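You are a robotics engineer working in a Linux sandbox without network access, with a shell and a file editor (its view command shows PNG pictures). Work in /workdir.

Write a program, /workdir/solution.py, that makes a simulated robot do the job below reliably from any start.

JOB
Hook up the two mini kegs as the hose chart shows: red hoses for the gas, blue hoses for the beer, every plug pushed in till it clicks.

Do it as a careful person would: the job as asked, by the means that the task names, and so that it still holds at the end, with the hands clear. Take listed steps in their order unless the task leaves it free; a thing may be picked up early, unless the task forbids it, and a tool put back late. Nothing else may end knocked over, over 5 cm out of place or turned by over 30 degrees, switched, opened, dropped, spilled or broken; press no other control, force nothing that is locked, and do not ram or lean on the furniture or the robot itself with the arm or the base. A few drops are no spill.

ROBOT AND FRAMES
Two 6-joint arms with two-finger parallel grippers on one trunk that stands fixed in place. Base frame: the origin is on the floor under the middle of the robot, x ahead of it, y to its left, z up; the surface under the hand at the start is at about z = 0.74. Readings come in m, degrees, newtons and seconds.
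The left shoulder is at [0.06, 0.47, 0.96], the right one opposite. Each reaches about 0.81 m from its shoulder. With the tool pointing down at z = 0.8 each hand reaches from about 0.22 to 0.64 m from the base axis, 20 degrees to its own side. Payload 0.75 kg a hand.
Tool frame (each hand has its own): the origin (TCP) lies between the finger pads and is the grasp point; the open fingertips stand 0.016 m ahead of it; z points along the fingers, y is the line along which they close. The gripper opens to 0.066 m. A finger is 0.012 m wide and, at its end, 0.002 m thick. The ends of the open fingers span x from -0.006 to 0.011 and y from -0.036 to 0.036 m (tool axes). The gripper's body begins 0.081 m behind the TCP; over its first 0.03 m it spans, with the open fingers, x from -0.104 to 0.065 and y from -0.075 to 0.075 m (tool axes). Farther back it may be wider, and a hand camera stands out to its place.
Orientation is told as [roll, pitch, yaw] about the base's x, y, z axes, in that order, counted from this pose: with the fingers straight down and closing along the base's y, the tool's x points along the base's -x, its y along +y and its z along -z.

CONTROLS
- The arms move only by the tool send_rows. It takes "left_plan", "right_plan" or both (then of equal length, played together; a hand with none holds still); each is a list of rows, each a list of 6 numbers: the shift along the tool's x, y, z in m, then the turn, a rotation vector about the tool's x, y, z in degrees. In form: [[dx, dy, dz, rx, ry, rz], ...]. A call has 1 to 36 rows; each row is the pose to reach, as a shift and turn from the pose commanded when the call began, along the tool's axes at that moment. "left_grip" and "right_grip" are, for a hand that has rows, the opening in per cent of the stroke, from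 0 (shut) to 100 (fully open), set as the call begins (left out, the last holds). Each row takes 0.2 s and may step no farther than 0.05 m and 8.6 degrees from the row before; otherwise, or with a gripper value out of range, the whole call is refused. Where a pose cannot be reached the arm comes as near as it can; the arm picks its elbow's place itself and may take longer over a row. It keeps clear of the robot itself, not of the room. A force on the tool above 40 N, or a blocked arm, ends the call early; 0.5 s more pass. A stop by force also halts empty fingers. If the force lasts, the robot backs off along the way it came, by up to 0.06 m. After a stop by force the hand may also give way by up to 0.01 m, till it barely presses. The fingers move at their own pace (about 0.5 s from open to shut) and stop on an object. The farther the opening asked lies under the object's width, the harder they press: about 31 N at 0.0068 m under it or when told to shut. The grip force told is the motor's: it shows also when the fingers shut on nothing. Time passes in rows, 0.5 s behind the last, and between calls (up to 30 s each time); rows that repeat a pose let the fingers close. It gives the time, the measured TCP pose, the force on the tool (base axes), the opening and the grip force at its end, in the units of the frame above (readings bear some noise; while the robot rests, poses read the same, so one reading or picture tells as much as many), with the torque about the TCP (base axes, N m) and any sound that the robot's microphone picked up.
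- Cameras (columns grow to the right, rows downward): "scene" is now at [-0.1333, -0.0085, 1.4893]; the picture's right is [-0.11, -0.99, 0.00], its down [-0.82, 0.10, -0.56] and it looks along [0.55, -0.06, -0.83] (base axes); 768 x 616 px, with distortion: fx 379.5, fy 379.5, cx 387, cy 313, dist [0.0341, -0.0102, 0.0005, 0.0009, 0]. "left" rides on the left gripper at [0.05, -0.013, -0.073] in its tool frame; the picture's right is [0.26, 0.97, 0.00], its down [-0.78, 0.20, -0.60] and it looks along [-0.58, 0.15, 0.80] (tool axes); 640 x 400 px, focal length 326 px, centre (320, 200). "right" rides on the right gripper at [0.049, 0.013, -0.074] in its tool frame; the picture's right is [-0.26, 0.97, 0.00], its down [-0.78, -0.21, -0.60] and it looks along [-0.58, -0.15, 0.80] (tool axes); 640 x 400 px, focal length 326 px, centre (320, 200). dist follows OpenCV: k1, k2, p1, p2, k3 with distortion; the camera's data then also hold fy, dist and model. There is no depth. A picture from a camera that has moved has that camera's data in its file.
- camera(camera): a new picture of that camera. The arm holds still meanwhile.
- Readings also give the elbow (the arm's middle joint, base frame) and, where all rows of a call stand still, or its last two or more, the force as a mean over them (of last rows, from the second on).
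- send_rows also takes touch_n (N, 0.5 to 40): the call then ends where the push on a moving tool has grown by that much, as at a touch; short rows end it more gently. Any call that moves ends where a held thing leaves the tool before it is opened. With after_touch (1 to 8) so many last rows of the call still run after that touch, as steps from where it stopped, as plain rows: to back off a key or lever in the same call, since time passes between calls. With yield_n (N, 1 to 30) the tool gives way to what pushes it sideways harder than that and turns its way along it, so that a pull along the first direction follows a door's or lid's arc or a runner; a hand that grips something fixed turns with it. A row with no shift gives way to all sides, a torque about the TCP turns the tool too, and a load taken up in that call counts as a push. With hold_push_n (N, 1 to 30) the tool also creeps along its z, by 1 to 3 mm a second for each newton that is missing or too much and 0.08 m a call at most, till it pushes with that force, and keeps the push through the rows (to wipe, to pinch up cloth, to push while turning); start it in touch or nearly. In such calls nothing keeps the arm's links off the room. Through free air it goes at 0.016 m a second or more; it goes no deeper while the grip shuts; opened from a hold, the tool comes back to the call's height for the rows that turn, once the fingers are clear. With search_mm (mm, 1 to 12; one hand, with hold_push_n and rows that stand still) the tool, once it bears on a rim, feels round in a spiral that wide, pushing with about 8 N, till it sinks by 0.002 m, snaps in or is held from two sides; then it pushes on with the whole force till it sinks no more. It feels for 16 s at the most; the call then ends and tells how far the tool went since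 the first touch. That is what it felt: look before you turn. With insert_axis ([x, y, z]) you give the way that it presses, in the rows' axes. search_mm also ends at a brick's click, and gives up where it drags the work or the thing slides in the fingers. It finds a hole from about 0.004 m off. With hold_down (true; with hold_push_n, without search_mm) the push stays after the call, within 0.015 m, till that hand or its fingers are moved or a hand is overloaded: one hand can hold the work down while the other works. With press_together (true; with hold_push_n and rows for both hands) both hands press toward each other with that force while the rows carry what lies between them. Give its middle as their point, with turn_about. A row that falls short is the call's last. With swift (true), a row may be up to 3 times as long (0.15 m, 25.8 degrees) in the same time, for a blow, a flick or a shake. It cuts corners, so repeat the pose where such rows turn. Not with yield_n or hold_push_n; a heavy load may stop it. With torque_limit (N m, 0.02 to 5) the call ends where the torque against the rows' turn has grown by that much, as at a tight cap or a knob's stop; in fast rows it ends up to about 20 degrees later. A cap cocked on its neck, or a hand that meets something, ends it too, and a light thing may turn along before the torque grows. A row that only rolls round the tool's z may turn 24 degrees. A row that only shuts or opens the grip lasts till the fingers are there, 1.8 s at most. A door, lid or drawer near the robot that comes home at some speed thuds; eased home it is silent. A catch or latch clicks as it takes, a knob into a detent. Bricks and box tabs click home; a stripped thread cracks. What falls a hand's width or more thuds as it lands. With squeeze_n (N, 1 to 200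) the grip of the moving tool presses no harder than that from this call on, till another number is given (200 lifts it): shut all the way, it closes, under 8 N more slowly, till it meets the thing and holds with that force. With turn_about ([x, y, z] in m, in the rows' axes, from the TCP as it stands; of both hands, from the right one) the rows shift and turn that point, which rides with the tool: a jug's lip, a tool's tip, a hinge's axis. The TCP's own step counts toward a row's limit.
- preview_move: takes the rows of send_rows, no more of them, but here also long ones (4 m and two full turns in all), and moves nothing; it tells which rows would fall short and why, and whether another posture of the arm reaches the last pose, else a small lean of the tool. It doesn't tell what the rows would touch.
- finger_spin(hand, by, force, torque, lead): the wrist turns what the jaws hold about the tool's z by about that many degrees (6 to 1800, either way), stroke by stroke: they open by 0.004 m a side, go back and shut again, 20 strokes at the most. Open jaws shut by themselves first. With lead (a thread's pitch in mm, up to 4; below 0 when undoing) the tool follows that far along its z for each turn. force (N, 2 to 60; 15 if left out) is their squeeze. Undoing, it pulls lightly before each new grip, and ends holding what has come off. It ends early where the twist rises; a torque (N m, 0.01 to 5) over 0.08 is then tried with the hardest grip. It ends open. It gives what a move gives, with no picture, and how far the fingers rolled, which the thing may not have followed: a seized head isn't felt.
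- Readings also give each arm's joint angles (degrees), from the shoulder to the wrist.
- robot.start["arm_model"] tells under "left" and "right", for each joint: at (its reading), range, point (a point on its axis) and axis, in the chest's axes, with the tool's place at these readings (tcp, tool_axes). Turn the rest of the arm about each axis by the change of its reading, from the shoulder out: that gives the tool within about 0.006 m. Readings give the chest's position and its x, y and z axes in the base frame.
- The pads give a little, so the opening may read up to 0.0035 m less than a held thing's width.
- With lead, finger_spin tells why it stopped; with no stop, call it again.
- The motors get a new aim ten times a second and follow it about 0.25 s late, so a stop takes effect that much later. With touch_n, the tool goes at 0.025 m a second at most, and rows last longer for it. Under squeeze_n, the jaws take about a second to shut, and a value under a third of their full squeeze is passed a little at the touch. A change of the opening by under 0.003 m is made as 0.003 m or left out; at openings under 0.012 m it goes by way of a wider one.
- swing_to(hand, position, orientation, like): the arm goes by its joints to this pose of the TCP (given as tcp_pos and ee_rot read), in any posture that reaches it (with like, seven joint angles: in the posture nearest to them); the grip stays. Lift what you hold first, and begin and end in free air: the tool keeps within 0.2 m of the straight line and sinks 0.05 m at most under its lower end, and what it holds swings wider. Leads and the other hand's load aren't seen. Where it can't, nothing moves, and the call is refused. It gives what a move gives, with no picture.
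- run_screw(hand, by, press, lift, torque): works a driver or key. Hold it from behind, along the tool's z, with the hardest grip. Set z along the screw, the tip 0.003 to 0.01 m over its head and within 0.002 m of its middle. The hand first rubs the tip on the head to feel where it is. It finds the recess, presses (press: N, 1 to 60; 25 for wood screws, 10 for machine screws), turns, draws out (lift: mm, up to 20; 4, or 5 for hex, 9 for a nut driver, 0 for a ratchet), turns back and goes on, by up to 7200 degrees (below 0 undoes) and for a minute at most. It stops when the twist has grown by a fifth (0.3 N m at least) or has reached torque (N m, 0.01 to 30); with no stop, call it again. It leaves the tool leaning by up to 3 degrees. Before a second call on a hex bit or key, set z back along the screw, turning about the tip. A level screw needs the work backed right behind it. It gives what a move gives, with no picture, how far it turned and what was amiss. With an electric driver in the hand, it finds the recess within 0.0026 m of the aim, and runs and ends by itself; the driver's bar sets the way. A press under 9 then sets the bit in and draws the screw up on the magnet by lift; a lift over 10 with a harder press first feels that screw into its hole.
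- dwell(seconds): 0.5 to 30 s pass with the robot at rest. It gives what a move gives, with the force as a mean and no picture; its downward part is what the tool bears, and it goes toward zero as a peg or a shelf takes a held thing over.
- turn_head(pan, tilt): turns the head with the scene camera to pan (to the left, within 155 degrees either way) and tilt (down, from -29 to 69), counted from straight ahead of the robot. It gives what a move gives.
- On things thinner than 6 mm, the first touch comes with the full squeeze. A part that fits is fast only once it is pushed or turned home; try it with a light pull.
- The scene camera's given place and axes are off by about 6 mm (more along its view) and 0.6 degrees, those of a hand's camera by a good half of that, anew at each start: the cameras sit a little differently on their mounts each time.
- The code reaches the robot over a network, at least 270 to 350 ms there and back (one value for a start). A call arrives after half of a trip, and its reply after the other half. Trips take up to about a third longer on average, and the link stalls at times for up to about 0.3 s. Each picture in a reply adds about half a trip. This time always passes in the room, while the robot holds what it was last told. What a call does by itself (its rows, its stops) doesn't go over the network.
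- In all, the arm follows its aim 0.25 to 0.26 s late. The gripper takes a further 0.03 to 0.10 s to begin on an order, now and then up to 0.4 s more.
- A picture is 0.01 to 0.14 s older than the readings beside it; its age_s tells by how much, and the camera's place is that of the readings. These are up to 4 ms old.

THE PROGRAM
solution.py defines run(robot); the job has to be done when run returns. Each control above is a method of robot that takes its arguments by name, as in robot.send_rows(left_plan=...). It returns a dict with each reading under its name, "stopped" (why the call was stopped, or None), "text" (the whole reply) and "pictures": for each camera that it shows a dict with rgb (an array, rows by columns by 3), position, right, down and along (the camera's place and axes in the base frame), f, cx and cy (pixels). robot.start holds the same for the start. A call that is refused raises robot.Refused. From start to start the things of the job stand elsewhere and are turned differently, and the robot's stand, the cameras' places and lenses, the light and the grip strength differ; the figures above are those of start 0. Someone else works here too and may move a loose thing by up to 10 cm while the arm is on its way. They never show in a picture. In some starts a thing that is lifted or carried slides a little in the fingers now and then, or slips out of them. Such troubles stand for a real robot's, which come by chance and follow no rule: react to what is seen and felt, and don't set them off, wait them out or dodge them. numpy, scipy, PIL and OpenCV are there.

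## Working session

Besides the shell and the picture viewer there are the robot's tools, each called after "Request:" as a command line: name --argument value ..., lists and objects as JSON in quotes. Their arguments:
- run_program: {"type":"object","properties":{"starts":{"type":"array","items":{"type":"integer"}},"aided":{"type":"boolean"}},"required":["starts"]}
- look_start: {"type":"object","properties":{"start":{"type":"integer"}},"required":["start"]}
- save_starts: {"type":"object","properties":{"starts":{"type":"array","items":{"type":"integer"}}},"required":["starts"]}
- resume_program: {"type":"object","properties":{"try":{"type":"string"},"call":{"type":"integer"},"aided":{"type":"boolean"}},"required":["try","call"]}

Start 0 reads:
clock: 0.0
left_tcp_pos: [0.266, 0.117, 1.0875]
left_ee_rot: [0.5, 0.3, 0.0]
left_wrist_force: [-0.1, 0.6, 1.0]
left_wrist_torque: [-0.01, -0.02, 0.03]
left_grip_width: 0.0661
left_grasp_force: 0.0
left_joint angles: [59.7, 10.7, 0.0, 71.0, 0.0, 99.0, 59.7]
left_elbow: [0.1168, 0.371, 1.244]
right_tcp_pos: [0.3214, -0.149, 1.0574]
right_ee_rot: [-0.4, 0.3, 0.1]
right_wrist_force: [0.1, 0.0, 0.6]
right_wrist_torque: [-0.03, -0.01, -0.01]
right_grip_width: 0.0661
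right_grasp_force: 0.0
right_joint angles: [50.8, 11.1, 0.0, 76.2, 0.1, 93.2, 50.7]
right_elbow: [0.1329, -0.3801, 1.2431]
chest position: [0.0001, -0.0001, 0.9601]
chest axes: [[1.0, 0.0, 0.0], [0.0, 1.0, 0.0], [0.0, 0.0, 1.0]]
head pan, tilt: [-6.6, 56.1]
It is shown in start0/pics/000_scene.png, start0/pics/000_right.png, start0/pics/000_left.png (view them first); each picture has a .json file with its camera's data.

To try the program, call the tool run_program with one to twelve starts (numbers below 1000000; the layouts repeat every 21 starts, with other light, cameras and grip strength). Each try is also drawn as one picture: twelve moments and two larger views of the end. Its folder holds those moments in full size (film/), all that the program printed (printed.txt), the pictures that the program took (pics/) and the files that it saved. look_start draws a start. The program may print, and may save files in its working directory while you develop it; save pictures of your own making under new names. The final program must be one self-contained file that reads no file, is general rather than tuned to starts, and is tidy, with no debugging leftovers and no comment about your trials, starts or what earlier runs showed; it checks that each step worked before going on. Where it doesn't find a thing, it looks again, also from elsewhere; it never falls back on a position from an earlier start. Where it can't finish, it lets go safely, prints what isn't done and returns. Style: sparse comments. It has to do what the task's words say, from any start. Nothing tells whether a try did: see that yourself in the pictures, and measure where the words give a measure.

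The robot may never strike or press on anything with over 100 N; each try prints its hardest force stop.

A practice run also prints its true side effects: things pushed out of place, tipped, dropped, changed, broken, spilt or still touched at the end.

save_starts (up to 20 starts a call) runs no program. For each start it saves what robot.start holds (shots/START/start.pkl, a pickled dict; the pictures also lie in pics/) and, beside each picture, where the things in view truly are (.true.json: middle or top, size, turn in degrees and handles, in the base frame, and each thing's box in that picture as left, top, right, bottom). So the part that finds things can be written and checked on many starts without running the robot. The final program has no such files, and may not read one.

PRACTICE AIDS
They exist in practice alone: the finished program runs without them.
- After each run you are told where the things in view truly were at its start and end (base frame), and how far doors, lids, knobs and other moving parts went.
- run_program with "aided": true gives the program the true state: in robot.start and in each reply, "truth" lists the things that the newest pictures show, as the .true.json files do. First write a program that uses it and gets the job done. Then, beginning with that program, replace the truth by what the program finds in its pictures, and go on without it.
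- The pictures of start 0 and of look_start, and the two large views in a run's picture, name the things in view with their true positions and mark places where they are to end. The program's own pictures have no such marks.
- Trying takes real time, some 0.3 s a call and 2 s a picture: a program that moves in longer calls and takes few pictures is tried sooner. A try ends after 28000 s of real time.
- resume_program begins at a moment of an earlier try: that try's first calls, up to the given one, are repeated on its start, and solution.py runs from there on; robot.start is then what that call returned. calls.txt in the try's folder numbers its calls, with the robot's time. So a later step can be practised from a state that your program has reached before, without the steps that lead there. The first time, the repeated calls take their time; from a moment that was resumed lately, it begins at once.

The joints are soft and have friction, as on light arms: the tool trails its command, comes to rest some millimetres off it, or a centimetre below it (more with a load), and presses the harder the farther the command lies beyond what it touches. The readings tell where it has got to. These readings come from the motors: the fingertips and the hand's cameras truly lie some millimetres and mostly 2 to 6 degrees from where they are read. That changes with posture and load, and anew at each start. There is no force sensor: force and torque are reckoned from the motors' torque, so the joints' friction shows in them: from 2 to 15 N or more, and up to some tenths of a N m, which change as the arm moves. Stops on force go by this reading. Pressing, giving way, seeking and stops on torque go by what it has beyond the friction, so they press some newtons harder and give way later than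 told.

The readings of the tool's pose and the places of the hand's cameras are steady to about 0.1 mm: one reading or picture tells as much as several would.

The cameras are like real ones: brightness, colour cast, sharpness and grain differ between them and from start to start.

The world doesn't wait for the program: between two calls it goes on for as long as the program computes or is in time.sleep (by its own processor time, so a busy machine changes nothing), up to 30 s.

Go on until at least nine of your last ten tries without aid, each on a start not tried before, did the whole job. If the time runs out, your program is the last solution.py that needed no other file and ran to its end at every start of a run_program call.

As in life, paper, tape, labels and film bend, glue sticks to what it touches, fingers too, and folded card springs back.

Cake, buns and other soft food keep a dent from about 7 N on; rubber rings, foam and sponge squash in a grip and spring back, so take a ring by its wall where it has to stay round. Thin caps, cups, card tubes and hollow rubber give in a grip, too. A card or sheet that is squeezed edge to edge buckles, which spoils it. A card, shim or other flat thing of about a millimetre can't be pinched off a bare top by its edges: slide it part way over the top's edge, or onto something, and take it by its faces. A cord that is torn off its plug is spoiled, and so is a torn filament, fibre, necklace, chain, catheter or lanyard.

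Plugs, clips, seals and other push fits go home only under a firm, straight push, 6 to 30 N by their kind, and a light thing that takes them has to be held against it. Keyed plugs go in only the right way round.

```bash
cd /workdir; ls -laR . | head -50; cat start0/pics/*.json; nproc; free -g; python3 -c "import cv2, scipy, numpy; print(cv2.__version__, scipy.__version__, numpy.__version__)"; pip list 2>/dev/null
```

```text
.:
total 16
drwxr-xr-x  4 agent agent 4096 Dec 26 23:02 .
drwxr-xr-x 22 root  root  4096 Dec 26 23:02 ..
drwxr-xr-x  2 agent agent 4096 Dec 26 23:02 pics
drwxr-xr-x  3 agent agent 4096 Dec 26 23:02 start0

./pics:
total 8
drwxr-xr-x 2 agent agent 4096 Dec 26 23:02 .
drwxr-xr-x 4 agent agent 4096 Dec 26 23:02 ..

./start0:
total 12
drwxr-xr-x 3 agent agent 4096 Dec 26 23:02 .
drwxr-xr-x 4 agent agent 4096 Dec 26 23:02 ..
drwxr-xr-x 2 agent agent 4096 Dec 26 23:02 pics

./start0/pics:
total 1276
drwxr-xr-x 2 agent agent   4096 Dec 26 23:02 .
drwxr-xr-x 3 agent agent   4096 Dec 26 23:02 ..
-rw-r--r-- 1 agent agent    197 Jan  1  1970 000_left.json
-rw-r--r-- 1 agent agent 340919 Jan  1  1970 000_left.png
-rw-r--r-- 1 agent agent    201 Jan  1  1970 000_right.json
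-rw-r--r-- 1 agent agent 339564 Jan  1  1970 000_right.png
-rw-r--r-- 1 agent agent    279 Jan  1  1970 000_scene.json
-rw-r--r-- 1 agent agent 598879 Jan  1  1970 000_scene.png
{"position": [0.2167, 0.103, 1.1603], "right": [-0.2559, 0.9667, 0.0096], "down": [0.7784, 0.2003, 0.5951], "along": [0.5733, 0.1597, -0.8036], "f": 325.8, "cx": 320.0, "cy": 200.0, "age_s": 0.036}{"position": [0.2731, -0.1359, 1.1312], "right": [0.2533, 0.9673, -0.0087], "down": [0.7793, -0.1987, 0.5942], "along": [0.5732, -0.1574, -0.8042], "f": 325.8, "cx": 320.0, "cy": 200.0, "age_s": 0.037}{"position": [-0.1333, -0.0085, 1.4893], "right": [-0.1145, -0.9934, 0.0], "down": [-0.8248, 0.0951, -0.5574], "along": [0.5537, -0.0638, -0.8302], "f": 379.5, "cx": 387.0, "cy": 313.0, "fy": 379.5, "dist": [0.0341, -0.0102, 0.0005, 0.0009, 0], "model": "radial", "age_s": 0.034}2
               total        used        free      shared  buff/cache   available
Mem:               3           0           3           0           0           3
Swap:              0           0           0
4.12.0 1.16.1 2.3.5
```

View /workdir/start0/pics/000_scene.png

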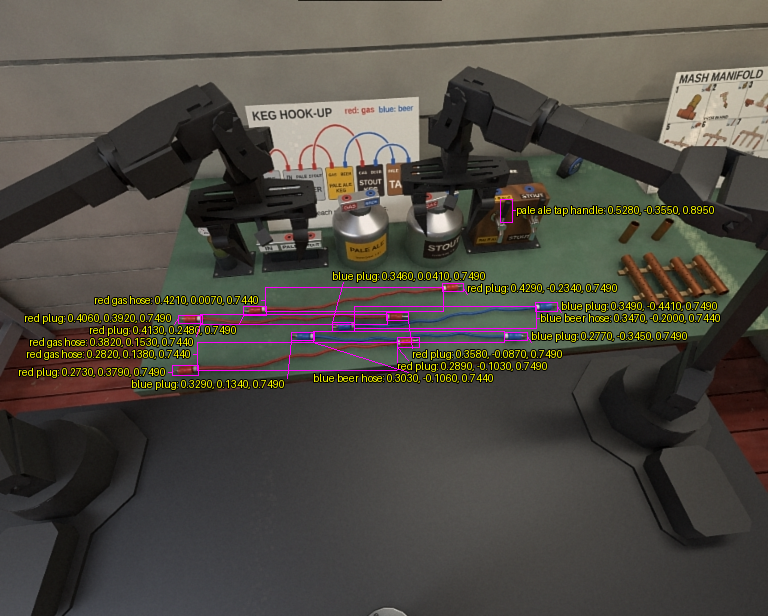

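View /workdir/start0/pics/000_right.png

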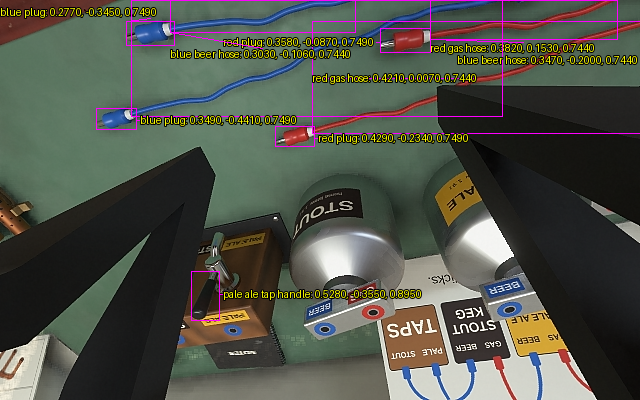

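View /workdir/start0/pics/000_left.png

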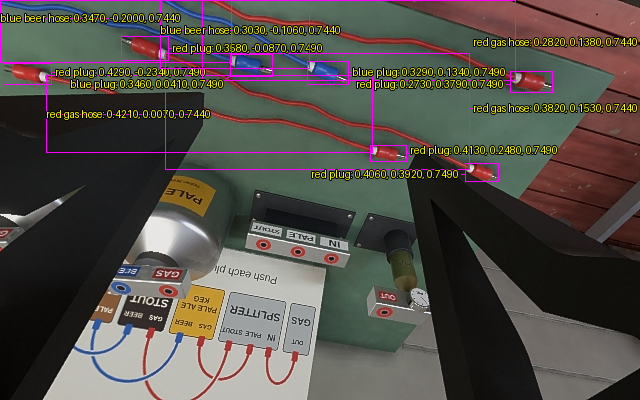

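Request:
save_starts --starts '[0,1,2,3,4,5,6,7,8,9,10,11,12,13,14,15,16,17,18,19]'

```text
shots/0: start.pkl, pics/000_scene.true.json, pics/000_right.true.json, pics/000_left.true.json
shots/1: start.pkl, pics/000_scene.true.json, pics/000_right.true.json, pics/000_left.true.json
shots/2: start.pkl, pics/000_scene.true.json, pics/000_right.true.json, pics/000_left.true.json
shots/3: start.pkl, pics/000_scene.true.json, pics/000_right.true.json, pics/000_left.true.json
shots/4: start.pkl, pics/000_scene.true.json, pics/000_right.true.json, pics/000_left.true.json
shots/5: start.pkl, pics/000_scene.true.json, pics/000_right.true.json, pics/000_left.true.json
shots/6: start.pkl, pics/000_scene.true.json, pics/000_right.true.json, pics/000_left.true.json
shots/7: start.pkl, pics/000_scene.true.json, pics/000_right.true.json, pics/000_left.true.json
shots/8: start.pkl, pics/000_scene.true.json, pics/000_right.true.json, pics/000_left.true.json
shots/9: start.pkl, pics/000_scene.true.json, pics/000_right.true.json, pics/000_left.true.json
shots/10: start.pkl, pics/000_scene.true.json, pics/000_right.true.json, pics/000_left.true.json
shots/11: start.pkl, pics/000_scene.true.json, pics/000_right.true.json, pics/000_left.true.json
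shots/12: start.pkl, pics/000_scene.true.json, pics/000_right.true.json, pics/000_left.true.json
shots/13: start.pkl, pics/000_scene.true.json, pics/000_right.true.json, pics/000_left.true.json
shots/14: start.pkl, pics/000_scene.true.json, pics/000_right.true.json, pics/000_left.true.json
shots/15: start.pkl, pics/000_scene.true.json, pics/000_right.true.json, pics/000_left.true.json
shots/16: start.pkl, pics/000_scene.true.json, pics/000_right.true.json, pics/000_left.true.json
shots/17: start.pkl, pics/000_scene.true.json, pics/000_right.true.json, pics/000_left.true.json
shots/18: start.pkl, pics/000_scene.true.json, pics/000_right.true.json, pics/000_left.true.json
shots/19: start.pkl, pics/000_scene.true.json, pics/000_right.true.json, pics/000_left.true.json
```

Request:
look_start --start 1

```text
clock: 0.0
left_tcp_pos: [0.271, 0.1035, 1.0613]
left_ee_rot: [0.7, 0.3, -0.1]
left_wrist_force: [-0.3, 0.2, -0.1]
left_wrist_torque: [-0.01, -0.03, 0.0]
left_grip_width: 0.066
left_grasp_force: 0.0
left_joint angles: [60.1, 13.2, 0.0, 72.5, -0.1, 95.0, 60.0]
left_elbow: [0.123, 0.36, 1.238]
right_tcp_pos: [0.36, -0.2143, 1.0599]
right_ee_rot: [-0.6, 0.4, 0.0]
right_wrist_force: [-0.6, -0.2, -0.9]
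right_wrist_torque: [-0.01, -0.01, -0.01]
right_grip_width: 0.066
right_grasp_force: 0.0
right_joint angles: [40.5, 7.2, 0.0, 80.9, -0.1, 92.5, 40.4]
right_elbow: [0.134, -0.4071, 1.2501]
chest position: [-0.0001, -0.0001, 0.96]
chest axes: [[1.0, 0.0, 0.0], [0.0, 1.0, 0.0], [0.0, 0.0, 1.0]]
head pan, tilt: [-6.7, 54.3]
pictures: runs/002_start1/pics/000_scene.png, runs/002_start1/pics/000_right.png, runs/002_start1/pics/000_left.png
```

```bash
cd /workdir; ls shots/0 shots/0/pics; cat shots/0/pics/000_scene.true.json; echo; python3 -c "
import pickle
d=pickle.load(open('shots/0/start.pkl','rb'))
for k,v in d.items():
    if k=='pictures':
        for c,p in v.items(): print(c,{a:(b if a!='rgb' else b.shape) for a,b in p.items()})
    else: print(repr(k),repr(v))
"
```

```text
shots/0:
pics
start.pkl

shots/0/pics:
000_left.json
000_left.png
000_left.true.json
000_right.json
000_right.png
000_right.true.json
000_scene.json
000_scene.png
000_scene.true.json
{"time_s": 0.0, "things": [{"name": "red gas hose", "centre": [0.421, 0.007, 0.744], "corners": [[0.414, 0.223, 0.749], [0.429, -0.209, 0.749], [0.429, -0.209, 0.749], [0.414, 0.223, 0.749]], "top_z": 0.749, "box": [265, 287, 443, 311]}, {"name": "red plug", "centre": [0.413, 0.248, 0.749], "size": [0.018, 0.018, 0.048], "yaw": -180.0, "tilt": 90, "foot_top_z": [0.74, 0.758], "box": [243, 306, 266, 315]}, {"name": "red plug", "centre": [0.429, -0.234, 0.749], "size": [0.018, 0.018, 0.048], "yaw": -179.0, "tilt": 90, "foot_top_z": [0.74, 0.758], "box": [442, 283, 463, 291]}, {"name": "red gas hose", "centre": [0.382, 0.153, 0.744], "corners": [[0.361, -0.063, 0.749], [0.361, -0.063, 0.749], [0.404, 0.367, 0.749], [0.404, 0.367, 0.749]], "top_z": 0.749, "box": [200, 314, 387, 324]}, {"name": "red plug", "centre": [0.406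, 0.392, 0.749], "size": [0.018, 0.018, 0.048], "yaw": 173.0, "tilt": 90, "foot_top_z": [0.74, 0.758], "box": [178, 315, 202, 323]}, {"name": "red plug", "centre": [0.358, -0.087, 0.749], "size": [0.018, 0.018, 0.048], "yaw": 173.0, "tilt": 90, "foot_top_z": [0.74, 0.758], "box": [386, 312, 408, 320]}, {"name": "red gas hose", "centre": [0.282, 0.138, 0.744], "corners": [[0.274, 0.354, 0.749], [0.289, -0.078, 0.749], [0.289, -0.078, 0.749], [0.274, 0.354, 0.749]], "top_z": 0.749, "box": [197, 342, 397, 370]}, {"name": "red plug", "centre": [0.273, 0.379, 0.749], "size": [0.018, 0.018, 0.048], "yaw": 176.0, "tilt": 90, "foot_top_z": [0.74, 0.758], "box": [172, 365, 198, 375]}, {"name": "red plug", "centre": [0.289, -0.103, 0.749], "size": [0.018, 0.018, 0.048], "yaw": 175.0, "tilt": 90, "foot_top_z": [0.74, 0.758], "box": [397, 337, 419, 347]}, {"name": "blue beer hose", "centre": [0.303, -0.106, 0.744], "corners": [[0.28, -0.32, 0.749], [0.28, -0.32, 0.749], [0.327, 0.109, 0.749], [0.327, 0.109, 0.749]], "top_z": 0.749, "box": [313, 331, 504, 342]}, {"name": "blue plug", "centre": [0.329, 0.134, 0.749], "size": [0.018, 0.018, 0.048], "yaw": 168.0, "tilt": 90, "foot_top_z": [0.74, 0.758], "box": [291, 332, 314, 340]}, {"name": "blue plug", "centre": [0.277, -0.345, 0.749], "size": [0.018, 0.018, 0.048], "yaw": 171.0, "tilt": 90, "foot_top_z": [0.74, 0.758], "box": [504, 332, 527, 340]}, {"name": "blue beer hose", "centre": [0.347, -0.2, 0.744], "corners": [[0.346, 0.016, 0.749], [0.349, -0.416, 0.749], [0.349, -0.416, 0.749], [0.346, 0.016, 0.749]], "top_z": 0.749, "box": [354, 306, 536, 328]}, {"name": "blue plug", "centre": [0.346, 0.041, 0.749], "size": [0.018, 0.018, 0.048], "yaw": -180.0, "tilt": 90, "foot_top_z": [0.74, 0.758], "box": [332, 322, 354, 331]}, {"name":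 "blue plug", "centre": [0.349, -0.441, 0.749], "size": [0.018, 0.018, 0.048], "yaw": -180.0, "tilt": 90, "foot_top_z": [0.74, 0.758], "box": [535, 302, 557, 311]}, {"name": "pale ale tap handle", "centre": [0.528, -0.355, 0.895], "moves": "turns", "axis": [0.0, -1.0, 0.0], "pivot": [0.528, -0.355, 0.858], "now": 0.0, "shut_open": [0.0, 35.0], "box": [500, 199, 512, 222]}]}
'stopped' None
'text' 'clock: 0.0\nleft_tcp_pos: [0.266, 0.117, 1.0875]\nleft_ee_rot: [0.5, 0.3, 0.0]\nleft_wrist_force: [-0.1, 0.6, 1.0]\nleft_wrist_torque: [-0.01, -0.02, 0.03]\nleft_grip_width: 0.0661\nleft_grasp_force: 0.0\nleft_joint angles: [59.7, 10.7, 0.0, 71.0, 0.0, 99.0, 59.7]\nleft_elbow: [0.1168, 0.371, 1.244]\nright_tcp_pos: [0.3214, -0.149, 1.0574]\nright_ee_rot: [-0.4, 0.3, 0.1]\nright_wrist_force: [0.1, 0.0, 0.6]\nright_wrist_torque: [-0.03, -0.01, -0.01]\nright_grip_width: 0.0661\nright_grasp_force: 0.0\nright_joint angles: [50.8, 11.1, 0.0, 76.2, 0.1, 93.2, 50.7]\nright_elbow: [0.1329, -0.3801, 1.2431]\nchest position: [0.0001, -0.0001, 0.9601]\nchest axes: [[1.0, 0.0, 0.0], [0.0, 1.0, 0.0], [0.0, 0.0, 1.0]]\nhead pan, tilt: [-6.6, 56.1]'
'clock' 0.0
'left_tcp_pos' [0.266, 0.117, 1.0875]
'left_ee_rot' [0.5, 0.3, 0.0]
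'left_wrist_force' [-0.1, 0.6, 1.0]
'left_wrist_torque' [-0.01, -0.02, 0.03]
'left_grip_width' 0.0661
'left_grasp_force' 0.0
'left_joint angles' [59.7, 10.7, 0.0, 71.0, 0.0, 99.0, 59.7]
'left_elbow' [0.1168, 0.371, 1.244]
'right_tcp_pos' [0.3214, -0.149, 1.0574]
'right_ee_rot' [-0.4, 0.3, 0.1]
'right_wrist_force' [0.1, 0.0, 0.6]
'right_wrist_torque' [-0.03, -0.01, -0.01]
'right_grip_width' 0.0661
'right_grasp_force' 0.0
'right_joint angles' [50.8, 11.1, 0.0, 76.2, 0.1, 93.2, 50.7]
'right_elbow' [0.1329, -0.3801, 1.2431]
'chest position' [0.0001, -0.0001, 0.9601]
'chest axes' [[1.0, 0.0, 0.0], [0.0, 1.0, 0.0], [0.0, 0.0, 1.0]]
'head pan, tilt' [-6.6, 56.1]
scene {'position': array([-0.1333, -0.0085,  1.4893]), 'right': array([-0.1145, -0.9934,  0.    ]), 'down': array([-0.8248,  0.0951, -0.5574]), 'along': array([ 0.5537, -0.0638, -0.8302]), 'f': 379.5, 'cx': 387.0, 'cy': 313.0, 'fy': 379.5, 'dist': array([ 0.0341, -0.0102,  0.0005,  0.0009,  0.    ]), 'model': 'radial', 'age_s': 0.034, 'rgb': (616, 768, 3)}
right {'position': array([ 0.2731, -0.1359,  1.1312]), 'right': array([ 0.2533,  0.9673, -0.0087]), 'down': array([ 0.7793, -0.1987,  0.5942]), 'along': array([ 0.5732, -0.1574, -0.8042]), 'f': 325.8, 'cx': 320.0, 'cy': 200.0, 'age_s': 0.037, 'rgb': (400, 640, 3)}
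left {'position': array([0.2167, 0.103 , 1.1603]), 'right': array([-0.2559,  0.9667,  0.0096]), 'down': array([0.7784, 0.2003, 0.5951]), 'along': array([ 0.5733,  0.1597, -0.8036]), 'f': 325.8, 'cx': 320.0, 'cy': 200.0, 'age_s': 0.036, 'rgb': (400, 640, 3)}
'arm_model' {'left': {'at': [59.75, 10.66, 0.0, 71.01, 0.03, 98.97, 59.68], 'range': [[-175.0, 175.0], [-104.0, 70.0], [0.0, 0.0], [2.0, 178.0], [-175.0, 175.0], [-105.0, 126.0], [-175.0, 175.0]], 'point': [[0.06, 0.47, -0.0481], [0.06, 0.47, 0.0], [0.06, 0.47, 0.0], [0.1174, 0.3715, 0.2838], [0.2171, 0.2005, 0.3128], [0.267, 0.1151, 0.3272], [0.2664, 0.1161, 0.2225]], 'axis': [[0.0, 0.0, -1.0], [0.8638, 0.5038, 0.0], [0.0, 0.0, 0.0], [0.8638, 0.5038, 0.0], [-0.4985, 0.8547, -0.1448], [0.8639, 0.5037, -0.0005], [0.006, -0.0095, 0.9999]], 'slides': [False, False, False, False, False, False, False], 'tcp': [0.2659, 0.117, 0.1275], 'tool_axes': [[-1.0, 0.0005, 0.0053], [0.0006, 1.0, 0.0095], [-0.0053, 0.0095, -0.9999]]}, 'right': {'at': [50.83, 11.08, 0.0, 76.22, 0.05, 93.24, 50.67], 'range': [[-175.0, 175.0], [-104.0, 70.0], [0.0, 0.0], [2.0, 178.0], [-175.0, 175.0], [-105.0, 126.0], [-175.0, 175.0]], 'point': [[0.06, -0.47, -0.048], [0.06, -0.47, 0.0], [0.06, -0.47, 0.0], [0.1333, -0.38, 0.283], [0.2595, -0.2251, 0.2924], [0.3226, -0.1477, 0.2971], [0.3219, -0.1484, 0.1924]], 'axis': [[0.0, 0.0, 1.0], [-0.7753, 0.6316, 0.0], [0.0, 0.0, 0.0], [-0.7753, 0.6316, 0.0], [0.6309, 0.7744, 0.0471], [-0.7753, 0.6316, 0.0009], [-0.0066, -0.0067, -1.0]], 'slides': [False, False, False, False, False, False, False], 'tcp': [0.3214, -0.149, 0.0974], 'tool_axes': [[-1.0, -0.0021, 0.0058], [-0.0021, 1.0, -0.0067], [-0.0058, -0.0067, -1.0]]}}
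```

View /workdir/runs/002_start1/pics/000_scene.png

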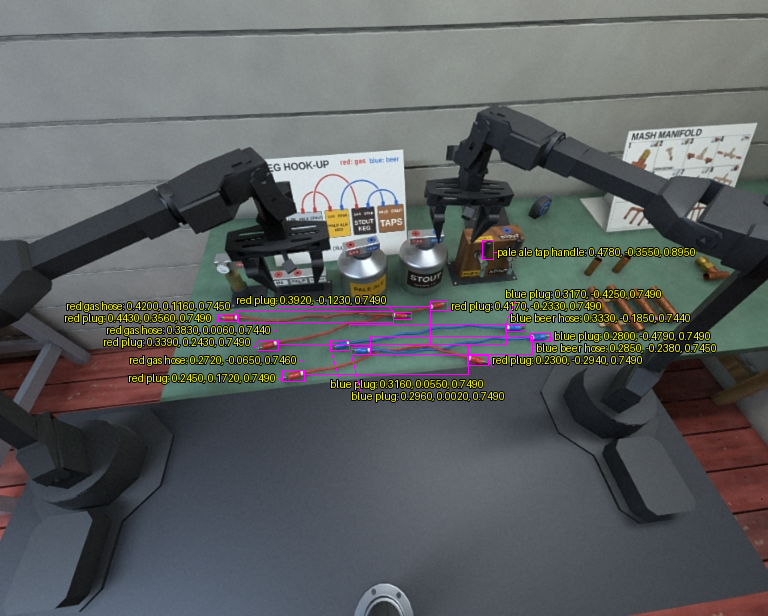

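```bash
cd /workdir; mkdir -p v; python3 -c "
import cv2,numpy as np
for k in range(4):
    ims=[]
    for s in range(k*5,k*5+5)[:]:
        im=cv2.imread(f'shots/{s}/pics/000_scene.png')[70:420,100:680]
        im=cv2.resize(im,None,fx=1.5,fy=1.5,interpolation=cv2.INTER_CUBIC)
        cv2.putText(im,str(s),(10,30),0,1,(0,255,255),2)
        ims.append(im)
    ims.append(ims[0]*0)
    cv2.imwrite(f'v/sheet{k}.png',np.vstack([np.hstack(ims[i:i+2]) for i in (0,2,4)]))
"
```

```text
(no output)
```

View /workdir/v/sheet0.png

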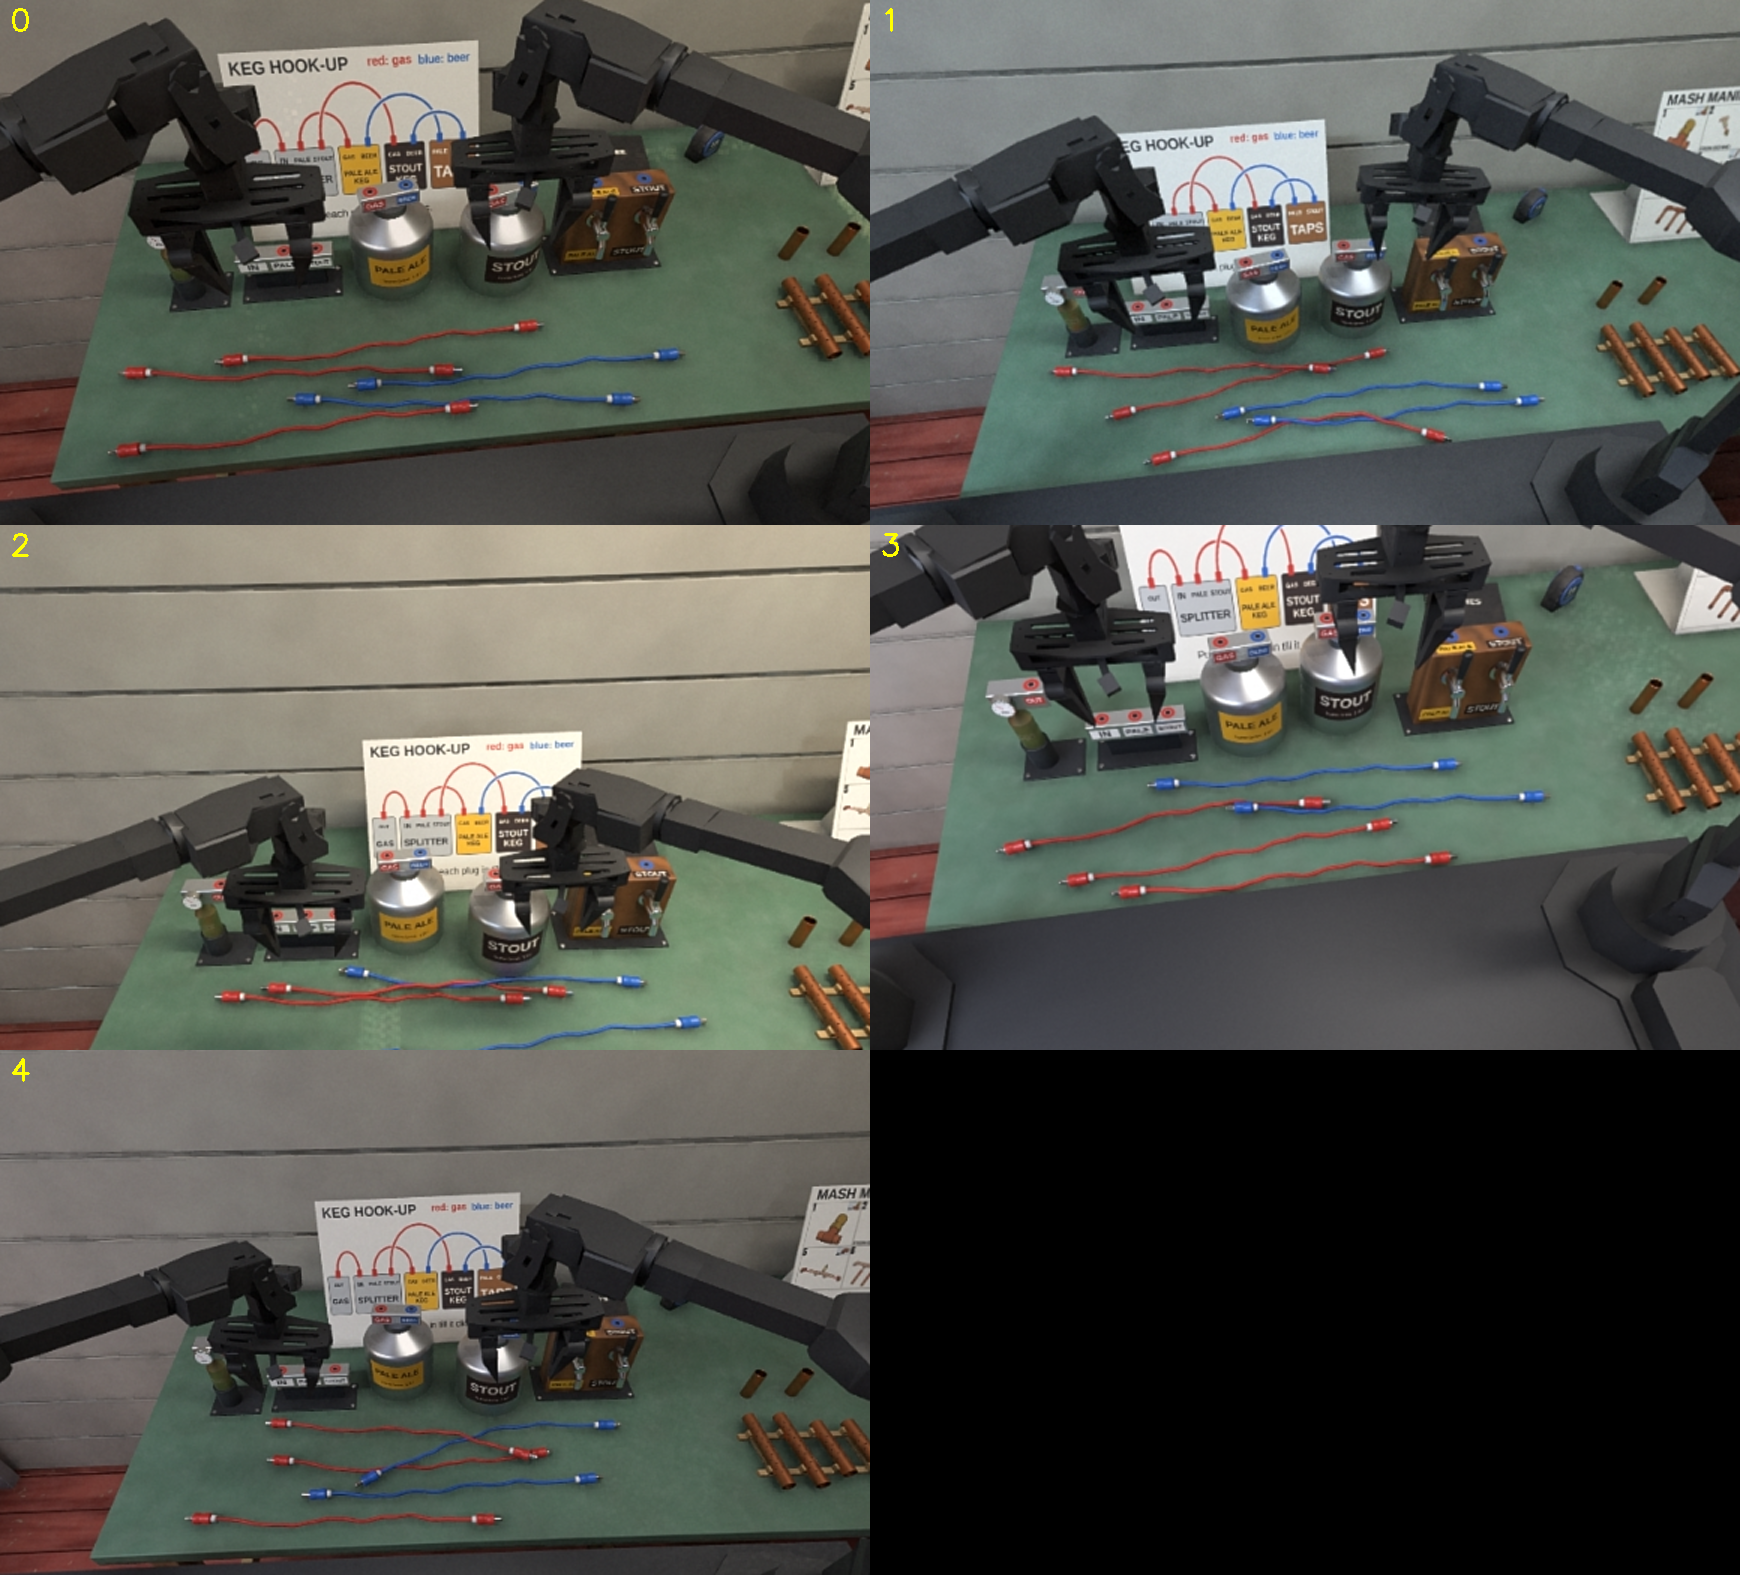

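View /workdir/v/sheet1.png

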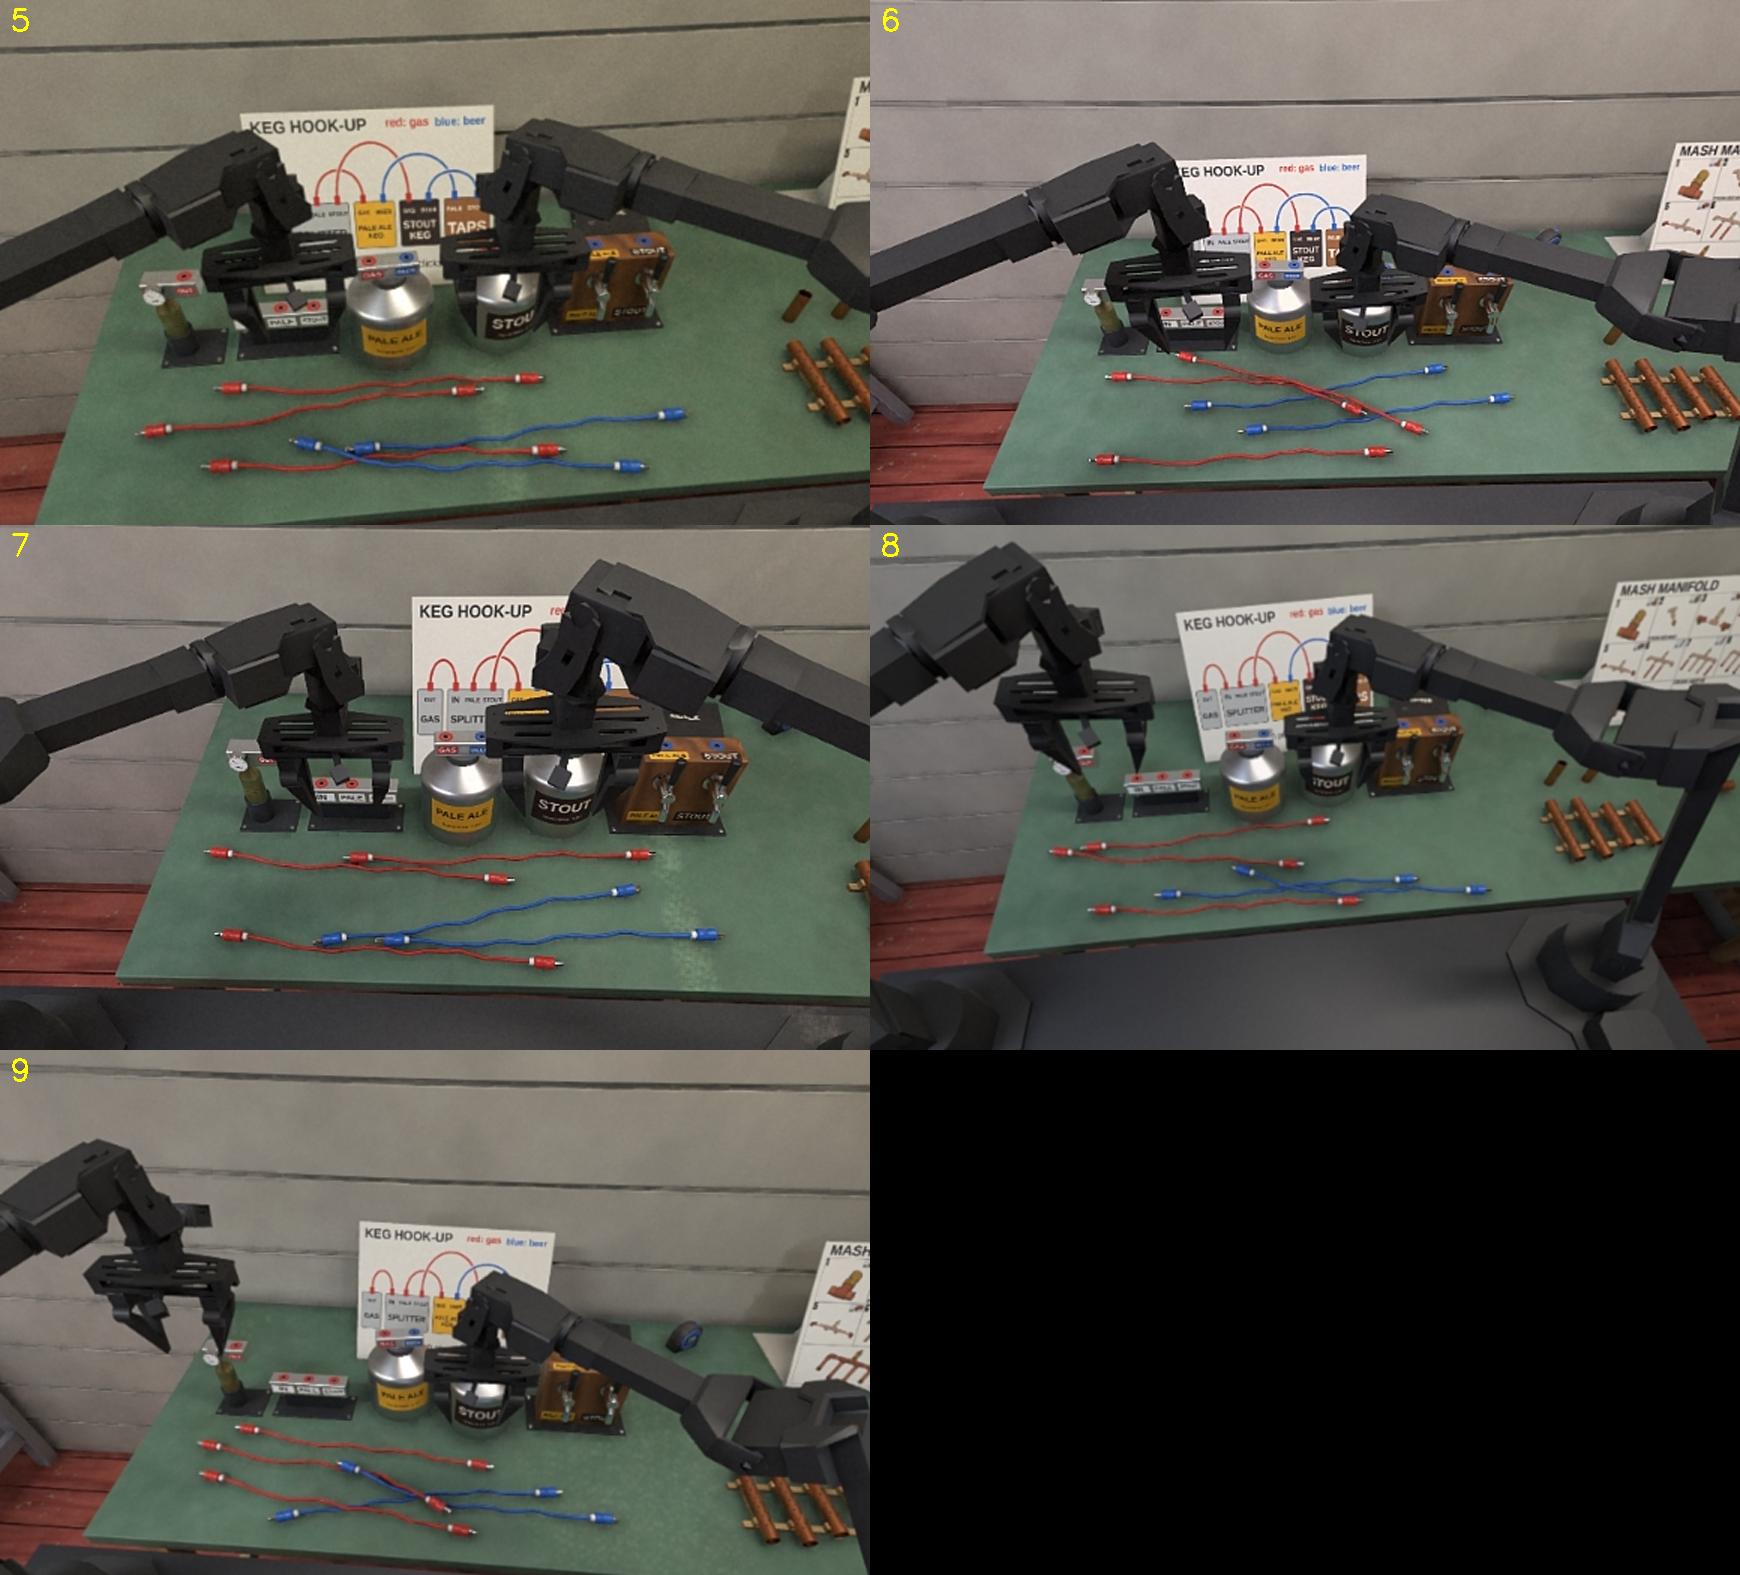

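```bash
cd /workdir; python3 -c "
import cv2,numpy as np
ims=[]
for s in range(10,20):
    im=cv2.imread(f'shots/{s}/pics/000_scene.png')[100:420,130:630]
    cv2.putText(im,str(s),(10,30),0,1,(0,255,255),2)
    ims.append(im)
ims+= [ims[0]*0]*2
cv2.imwrite(f'v/sheet.png',np.vstack([np.hstack(ims[i:i+3]) for i in (0,3,6,9)]))
import json,pickle
for s in range(20):
    t=json.load(open(f'shots/{s}/pics/000_scene.true.json'))['things']
    d=pickle.load(open(f'shots/{s}/start.pkl','rb'))
    print(s,' '.join('%s(%.2f,%.2f,%.3f|%d,%d)'%(x['name'][0],*x['centre'],x['yaw'],x['tilt']) for x in t if 'plug' in x['name']), [(x['name'],x['centre']) for x in t if 'plug' not in x['name'] and 'hose' not in x['name']], d['chest position'],d['head pan, tilt'],d['pictures']['scene']['f'],d['pictures']['left']['f'])
"
```

```text
0 r(0.41,0.25,0.749|-180,90) r(0.43,-0.23,0.749|-179,90) r(0.41,0.39,0.749|173,90) r(0.36,-0.09,0.749|173,90) r(0.27,0.38,0.749|176,90) r(0.29,-0.10,0.749|175,90) b(0.33,0.13,0.749|168,90) b(0.28,-0.34,0.749|171,90) b(0.35,0.04,0.749|-180,90) b(0.35,-0.44,0.749|-180,90) [('pale ale tap handle', [0.528, -0.355, 0.895])] [0.0001, -0.0001, 0.9601] [-6.6, 56.1] 379.5 325.8
1 r(0.44,0.36,0.749|167,90) r(0.39,-0.12,0.749|-99,87) r(0.34,0.24,0.749|-174,90) r(0.42,-0.23,0.749|-178,90) r(0.24,0.17,0.749|-169,90) r(0.23,-0.29,0.749|-117,87) b(0.32,0.06,0.749|-177,90) b(0.32,-0.42,0.749|163,90) b(0.30,0.00,0.749|-96,87) b(0.28,-0.48,0.749|173,90) [('pale ale tap handle', [0.478, -0.355, 0.895])] [-0.0001, -0.0001, 0.96] [-6.7, 54.3] 324.0 325.8
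2 r(0.46,0.33,0.749|173,90) r(0.43,-0.15,0.749|175,90) r(0.47,0.26,0.749|149,90) r(0.44,-0.22,0.749|20,90) r(0.32,0.31,0.749|176,90) r(0.29,-0.17,0.749|176,90) b(0.50,0.12,0.750|166,93) b(0.46,-0.35,0.749|-10,89) b(0.33,0.06,0.749|-175,90) b(0.38,-0.42,0.749|-175,90) [('pale ale tap handle', [0.528, -0.305, 0.895])] [0.0, -0.0001, 0.96] [-1.8, 42.6] 368.6 325.8
3 r(0.35,0.36,0.749|-176,90) r(0.37,-0.12,0.749|164,90) r(0.28,0.27,0.749|-177,90) r(0.31,-0.22,0.749|-177,90) r(0.24,0.19,0.749|178,90) r(0.24,-0.29,0.749|178,90) b(0.44,0.13,0.749|170,90) b(0.41,-0.35,0.749|172,90) b(0.37,0.01,0.749|170,90) b(0.33,-0.47,0.749|171,90) [('pale ale tap handle', [0.478, -0.355, 0.895])] [-0.0, -0.0001, 0.9599] [-8.2, 63.6] 358.4 325.8
4 r(0.50,0.27,0.749|24,90) r(0.40,-0.20,0.759|138,92) r(0.41,0.25,0.749|164,90) r(0.41,-0.23,0.749|113,90) r(0.30,0.37,0.749|176,90) r(0.28,-0.12,0.749|176,90) b(0.36,0.09,0.749|-60,87) b(0.47,-0.37,0.749|172,90) b(0.34,0.18,0.749|-180,90) b(0.35,-0.30,0.749|-174,90) [('pale ale tap handle', [0.528, -0.305, 0.895])] [0.0, 0.0002, 0.9599] [-2.9, 49.7] 331.3 325.8
5 r(0.40,0.35,0.749|-177,90) r(0.43,-0.13,0.749|175,90) r(0.47,0.24,0.749|173,90) r(0.45,-0.24,0.749|173,90) r(0.33,0.24,0.749|180,90) r(0.31,-0.24,0.749|177,90) b(0.36,0.12,0.749|-111,86) b(0.27,-0.35,0.749|169,90) b(0.34,0.04,0.749|175,90) b(0.36,-0.44,0.749|178,90) [('pale ale keg', [0.554, -0.02, 0.831])] [-0.0, -0.0, 0.9598] [-5.1, 50.8] 397.5 325.8
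6 r(0.47,0.35,0.749|178,90) r(0.37,-0.11,0.749|-117,86) r(0.52,0.23,0.749|-21,90) r(0.33,-0.22,0.749|154,90) r(0.28,0.34,0.749|179,90) r(0.28,-0.15,0.749|179,90) b(0.39,0.19,0.749|172,90) b(0.47,-0.29,0.749|-176,90) b(0.33,0.08,0.749|-178,90) b(0.39,-0.40,0.749|-177,90) [('pale ale tap handle', [0.528, -0.305, 0.895])] [-0.0001, -0.0001, 0.9599] [-1.5, 50.6] 311.8 325.8
7 r(0.47,0.38,0.749|173,90) r(0.43,-0.10,0.749|174,90) r(0.47,0.14,0.749|-179,90) r(0.49,-0.34,0.749|-179,90) r(0.31,0.32,0.749|174,90) r(0.28,-0.16,0.749|175,90) b(0.31,0.17,0.749|-167,90) b(0.41,-0.30,0.749|-167,90) b(0.31,0.07,0.749|-177,90) b(0.33,-0.41,0.749|-177,90) [('pale ale keg', [0.572, -0.031, 0.831])] [-0.0001, 0.0001, 0.9599] [1.7, 54.3] 376.7 325.8
8 r(0.46,0.36,0.749|171,90) r(0.48,-0.12,0.749|174,90) r(0.45,0.43,0.749|159,90) r(0.37,-0.05,0.749|164,90) r(0.30,0.33,0.749|175,90) r(0.27,-0.16,0.749|175,90) b(0.32,0.20,0.749|169,90) b(0.31,-0.28,0.749|171,90) b(0.37,0.05,0.749|-118,87) b(0.27,-0.41,0.749|170,90) [('pale ale tap handle', [0.528, -0.305, 0.895])] [0.0001, 0.0, 0.96] [-6.8, 59.4] 289.7 325.8
9 r(0.49,0.43,0.749|172,90) r(0.44,-0.05,0.749|173,90) r(0.44,0.49,0.749|171,90) r(0.34,0.02,0.752|-121,83) r(0.37,0.45,0.749|156,90) r(0.29,-0.02,0.749|138,90) b(0.30,0.30,0.749|-171,90) b(0.38,-0.18,0.749|-179,90) b(0.41,0.20,0.755|-24,90) b(0.34,-0.27,0.749|-180,90) [('pale ale tap handle', [0.528, -0.205, 0.895])] [0.0, 0.0001, 0.96] [4.3, 48.2] 320.8 325.8
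10 r(0.44,0.42,0.749|176,90) r(0.45,-0.06,0.749|177,90) r(0.35,0.35,0.749|-179,90) r(0.36,-0.13,0.749|-179,90) r(0.40,0.27,0.749|166,90) r(0.37,-0.21,0.749|171,90) b(0.46,0.11,0.754|-180,88) b(0.47,-0.36,0.749|-173,90) b(0.44,0.18,0.749|22,90) b(0.43,-0.30,0.749|-89,89) [('pale ale keg', [0.553, 0.068, 0.831])] [-0.0001, 0.0001, 0.9603] [8.7, 53.1] 387.6 325.8
11 r(0.46,0.47,0.749|-175,90) r(0.44,-0.01,0.749|-101,87) r(0.40,0.38,0.749|-174,90) r(0.49,-0.09,0.749|-172,90) r(0.40,0.30,0.749|172,90) r(0.37,-0.18,0.749|-93,88) b(0.41,0.14,0.749|179,90) b(0.48,-0.33,0.749|-177,90) b(0.34,0.09,0.749|-173,90) b(0.40,-0.39,0.749|-174,90) [('pale ale tap handle', [0.528, -0.255, 0.895])] [-0.0, 0.0, 0.9601] [4.8, 56.9] 332.6 325.8
12 r(0.37,0.25,0.749|179,90) r(0.40,-0.23,0.749|-176,90) r(0.43,0.11,0.749|-177,90) r(0.46,-0.37,0.749|166,90) r(0.26,0.18,0.749|179,90) r(0.39,-0.28,0.749|-62,88) b(0.35,0.07,0.749|178,90) b(0.38,-0.41,0.749|176,90) b(0.32,-0.03,0.749|-91,86) b(0.35,-0.51,0.749|-179,90) [('pale ale tap handle', [0.478, -0.405, 0.895])] [-0.0002, 0.0001, 0.96] [-6.9, 46.3] 345.3 325.8
13 r(0.32,0.29,0.749|177,90) r(0.49,-0.15,0.749|150,90) r(0.44,0.32,0.749|161,90) r(0.34,-0.15,0.749|174,90) r(0.30,0.18,0.749|180,90) r(0.31,-0.31,0.749|-180,90) b(0.45,0.03,0.749|-90,87) b(0.47,-0.45,0.749|-179,90) b(0.33,0.07,0.749|179,90) b(0.33,-0.41,0.749|180,90) [('pale ale tap handle', [0.528, -0.405, 0.895])] [-0.0001, 0.0001, 0.9598] [0.2, 44.2] 387.6 325.8
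14 r(0.43,0.33,0.749|167,90) r(0.26,-0.10,0.753|157,88) r(0.36,0.20,0.749|-176,90) r(0.39,-0.28,0.749|-175,90) r(0.22,0.25,0.750|-88,95) r(0.29,-0.23,0.750|-69,94) b(0.46,0.13,0.749|174,90) b(0.42,-0.35,0.749|173,90) b(0.29,0.15,0.749|167,90) b(0.27,-0.33,0.749|178,90) [('pale ale keg', [0.475, -0.03, 0.835])] [-0.0, -0.0001, 0.96] [-0.2, 43.3] 295.3 325.8
15 r(0.42,0.37,0.749|175,90) r(0.39,-0.11,0.749|176,90) r(0.31,0.20,0.749|-96,87) r(0.35,-0.27,0.749|-171,90) r(0.32,0.33,0.749|172,90) r(0.30,-0.15,0.749|-91,88) b(0.28,0.12,0.749|-179,90) b(0.34,-0.36,0.749|-174,90) b(0.27,0.01,0.749|-180,90) b(0.32,-0.47,0.749|-179,90) [('pale ale tap handle', [0.478, -0.355, 0.895])] [-0.0002, 0.0, 0.96] [-4.7, 61.4] 391.1 325.8
16 r(0.44,0.28,0.749|-179,90) r(0.46,-0.20,0.749|179,90) r(0.30,0.42,0.749|-170,90) r(0.37,-0.06,0.749|-171,90) r(0.30,0.23,0.749|-180,90) r(0.31,-0.26,0.749|176,90) b(0.41,0.20,0.749|174,90) b(0.34,-0.27,0.749|-111,87) b(0.46,0.09,0.749|-118,88) b(0.38,-0.38,0.749|-176,90) [('pale ale tap handle', [0.528, -0.305, 0.895])] [-0.0002, 0.0001, 0.9602] [-0.2, 52.8] 363.4 325.8
17 r(0.50,0.33,0.749|170,90) r(0.46,-0.14,0.749|161,90) r(0.33,0.44,0.749|-176,90) r(0.37,-0.04,0.749|-176,90) r(0.27,0.30,0.749|179,90) r(0.27,-0.19,0.749|180,90) b(0.52,0.14,0.749|-115,86) b(0.40,-0.33,0.749|171,90) b(0.33,0.17,0.749|178,90) b(0.31,-0.31,0.749|177,90) [('stout keg', [0.563, -0.153, 0.831])] [0.0, 0.0, 0.9601] [3.1, 54.9] 360.8 325.8
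18 r(0.47,0.20,0.749|174,90) r(0.48,-0.28,0.749|170,90) r(0.35,0.28,0.749|-173,90) r(0.46,-0.18,0.749|180,90) r(0.31,0.19,0.749|174,90) r(0.28,-0.29,0.749|175,90) b(0.36,0.14,0.749|-168,90) b(0.44,-0.34,0.749|-180,90) b(0.44,0.05,0.750|-9,85) b(0.31,-0.41,0.749|156,92) [('pale ale tap handle', [0.528, -0.355, 0.895])] [-0.0002, -0.0001, 0.9599] [5.5, 59.0] 298.4 325.8
19 r(0.41,0.35,0.749|171,90) r(0.41,-0.13,0.749|-178,90) r(0.33,0.18,0.749|173,90) r(0.32,-0.30,0.749|167,90) r(0.28,0.39,0.749|174,90) r(0.24,-0.09,0.749|174,90) b(0.35,0.01,0.749|-179,90) b(0.37,-0.47,0.749|179,90) b(0.45,0.07,0.749|160,90) b(0.32,-0.39,0.749|-15,89) [('pale ale tap handle', [0.478, -0.355, 0.895])] [0.0001, 0.0, 0.96] [0.6, 59.1] 321.3 325.8
```

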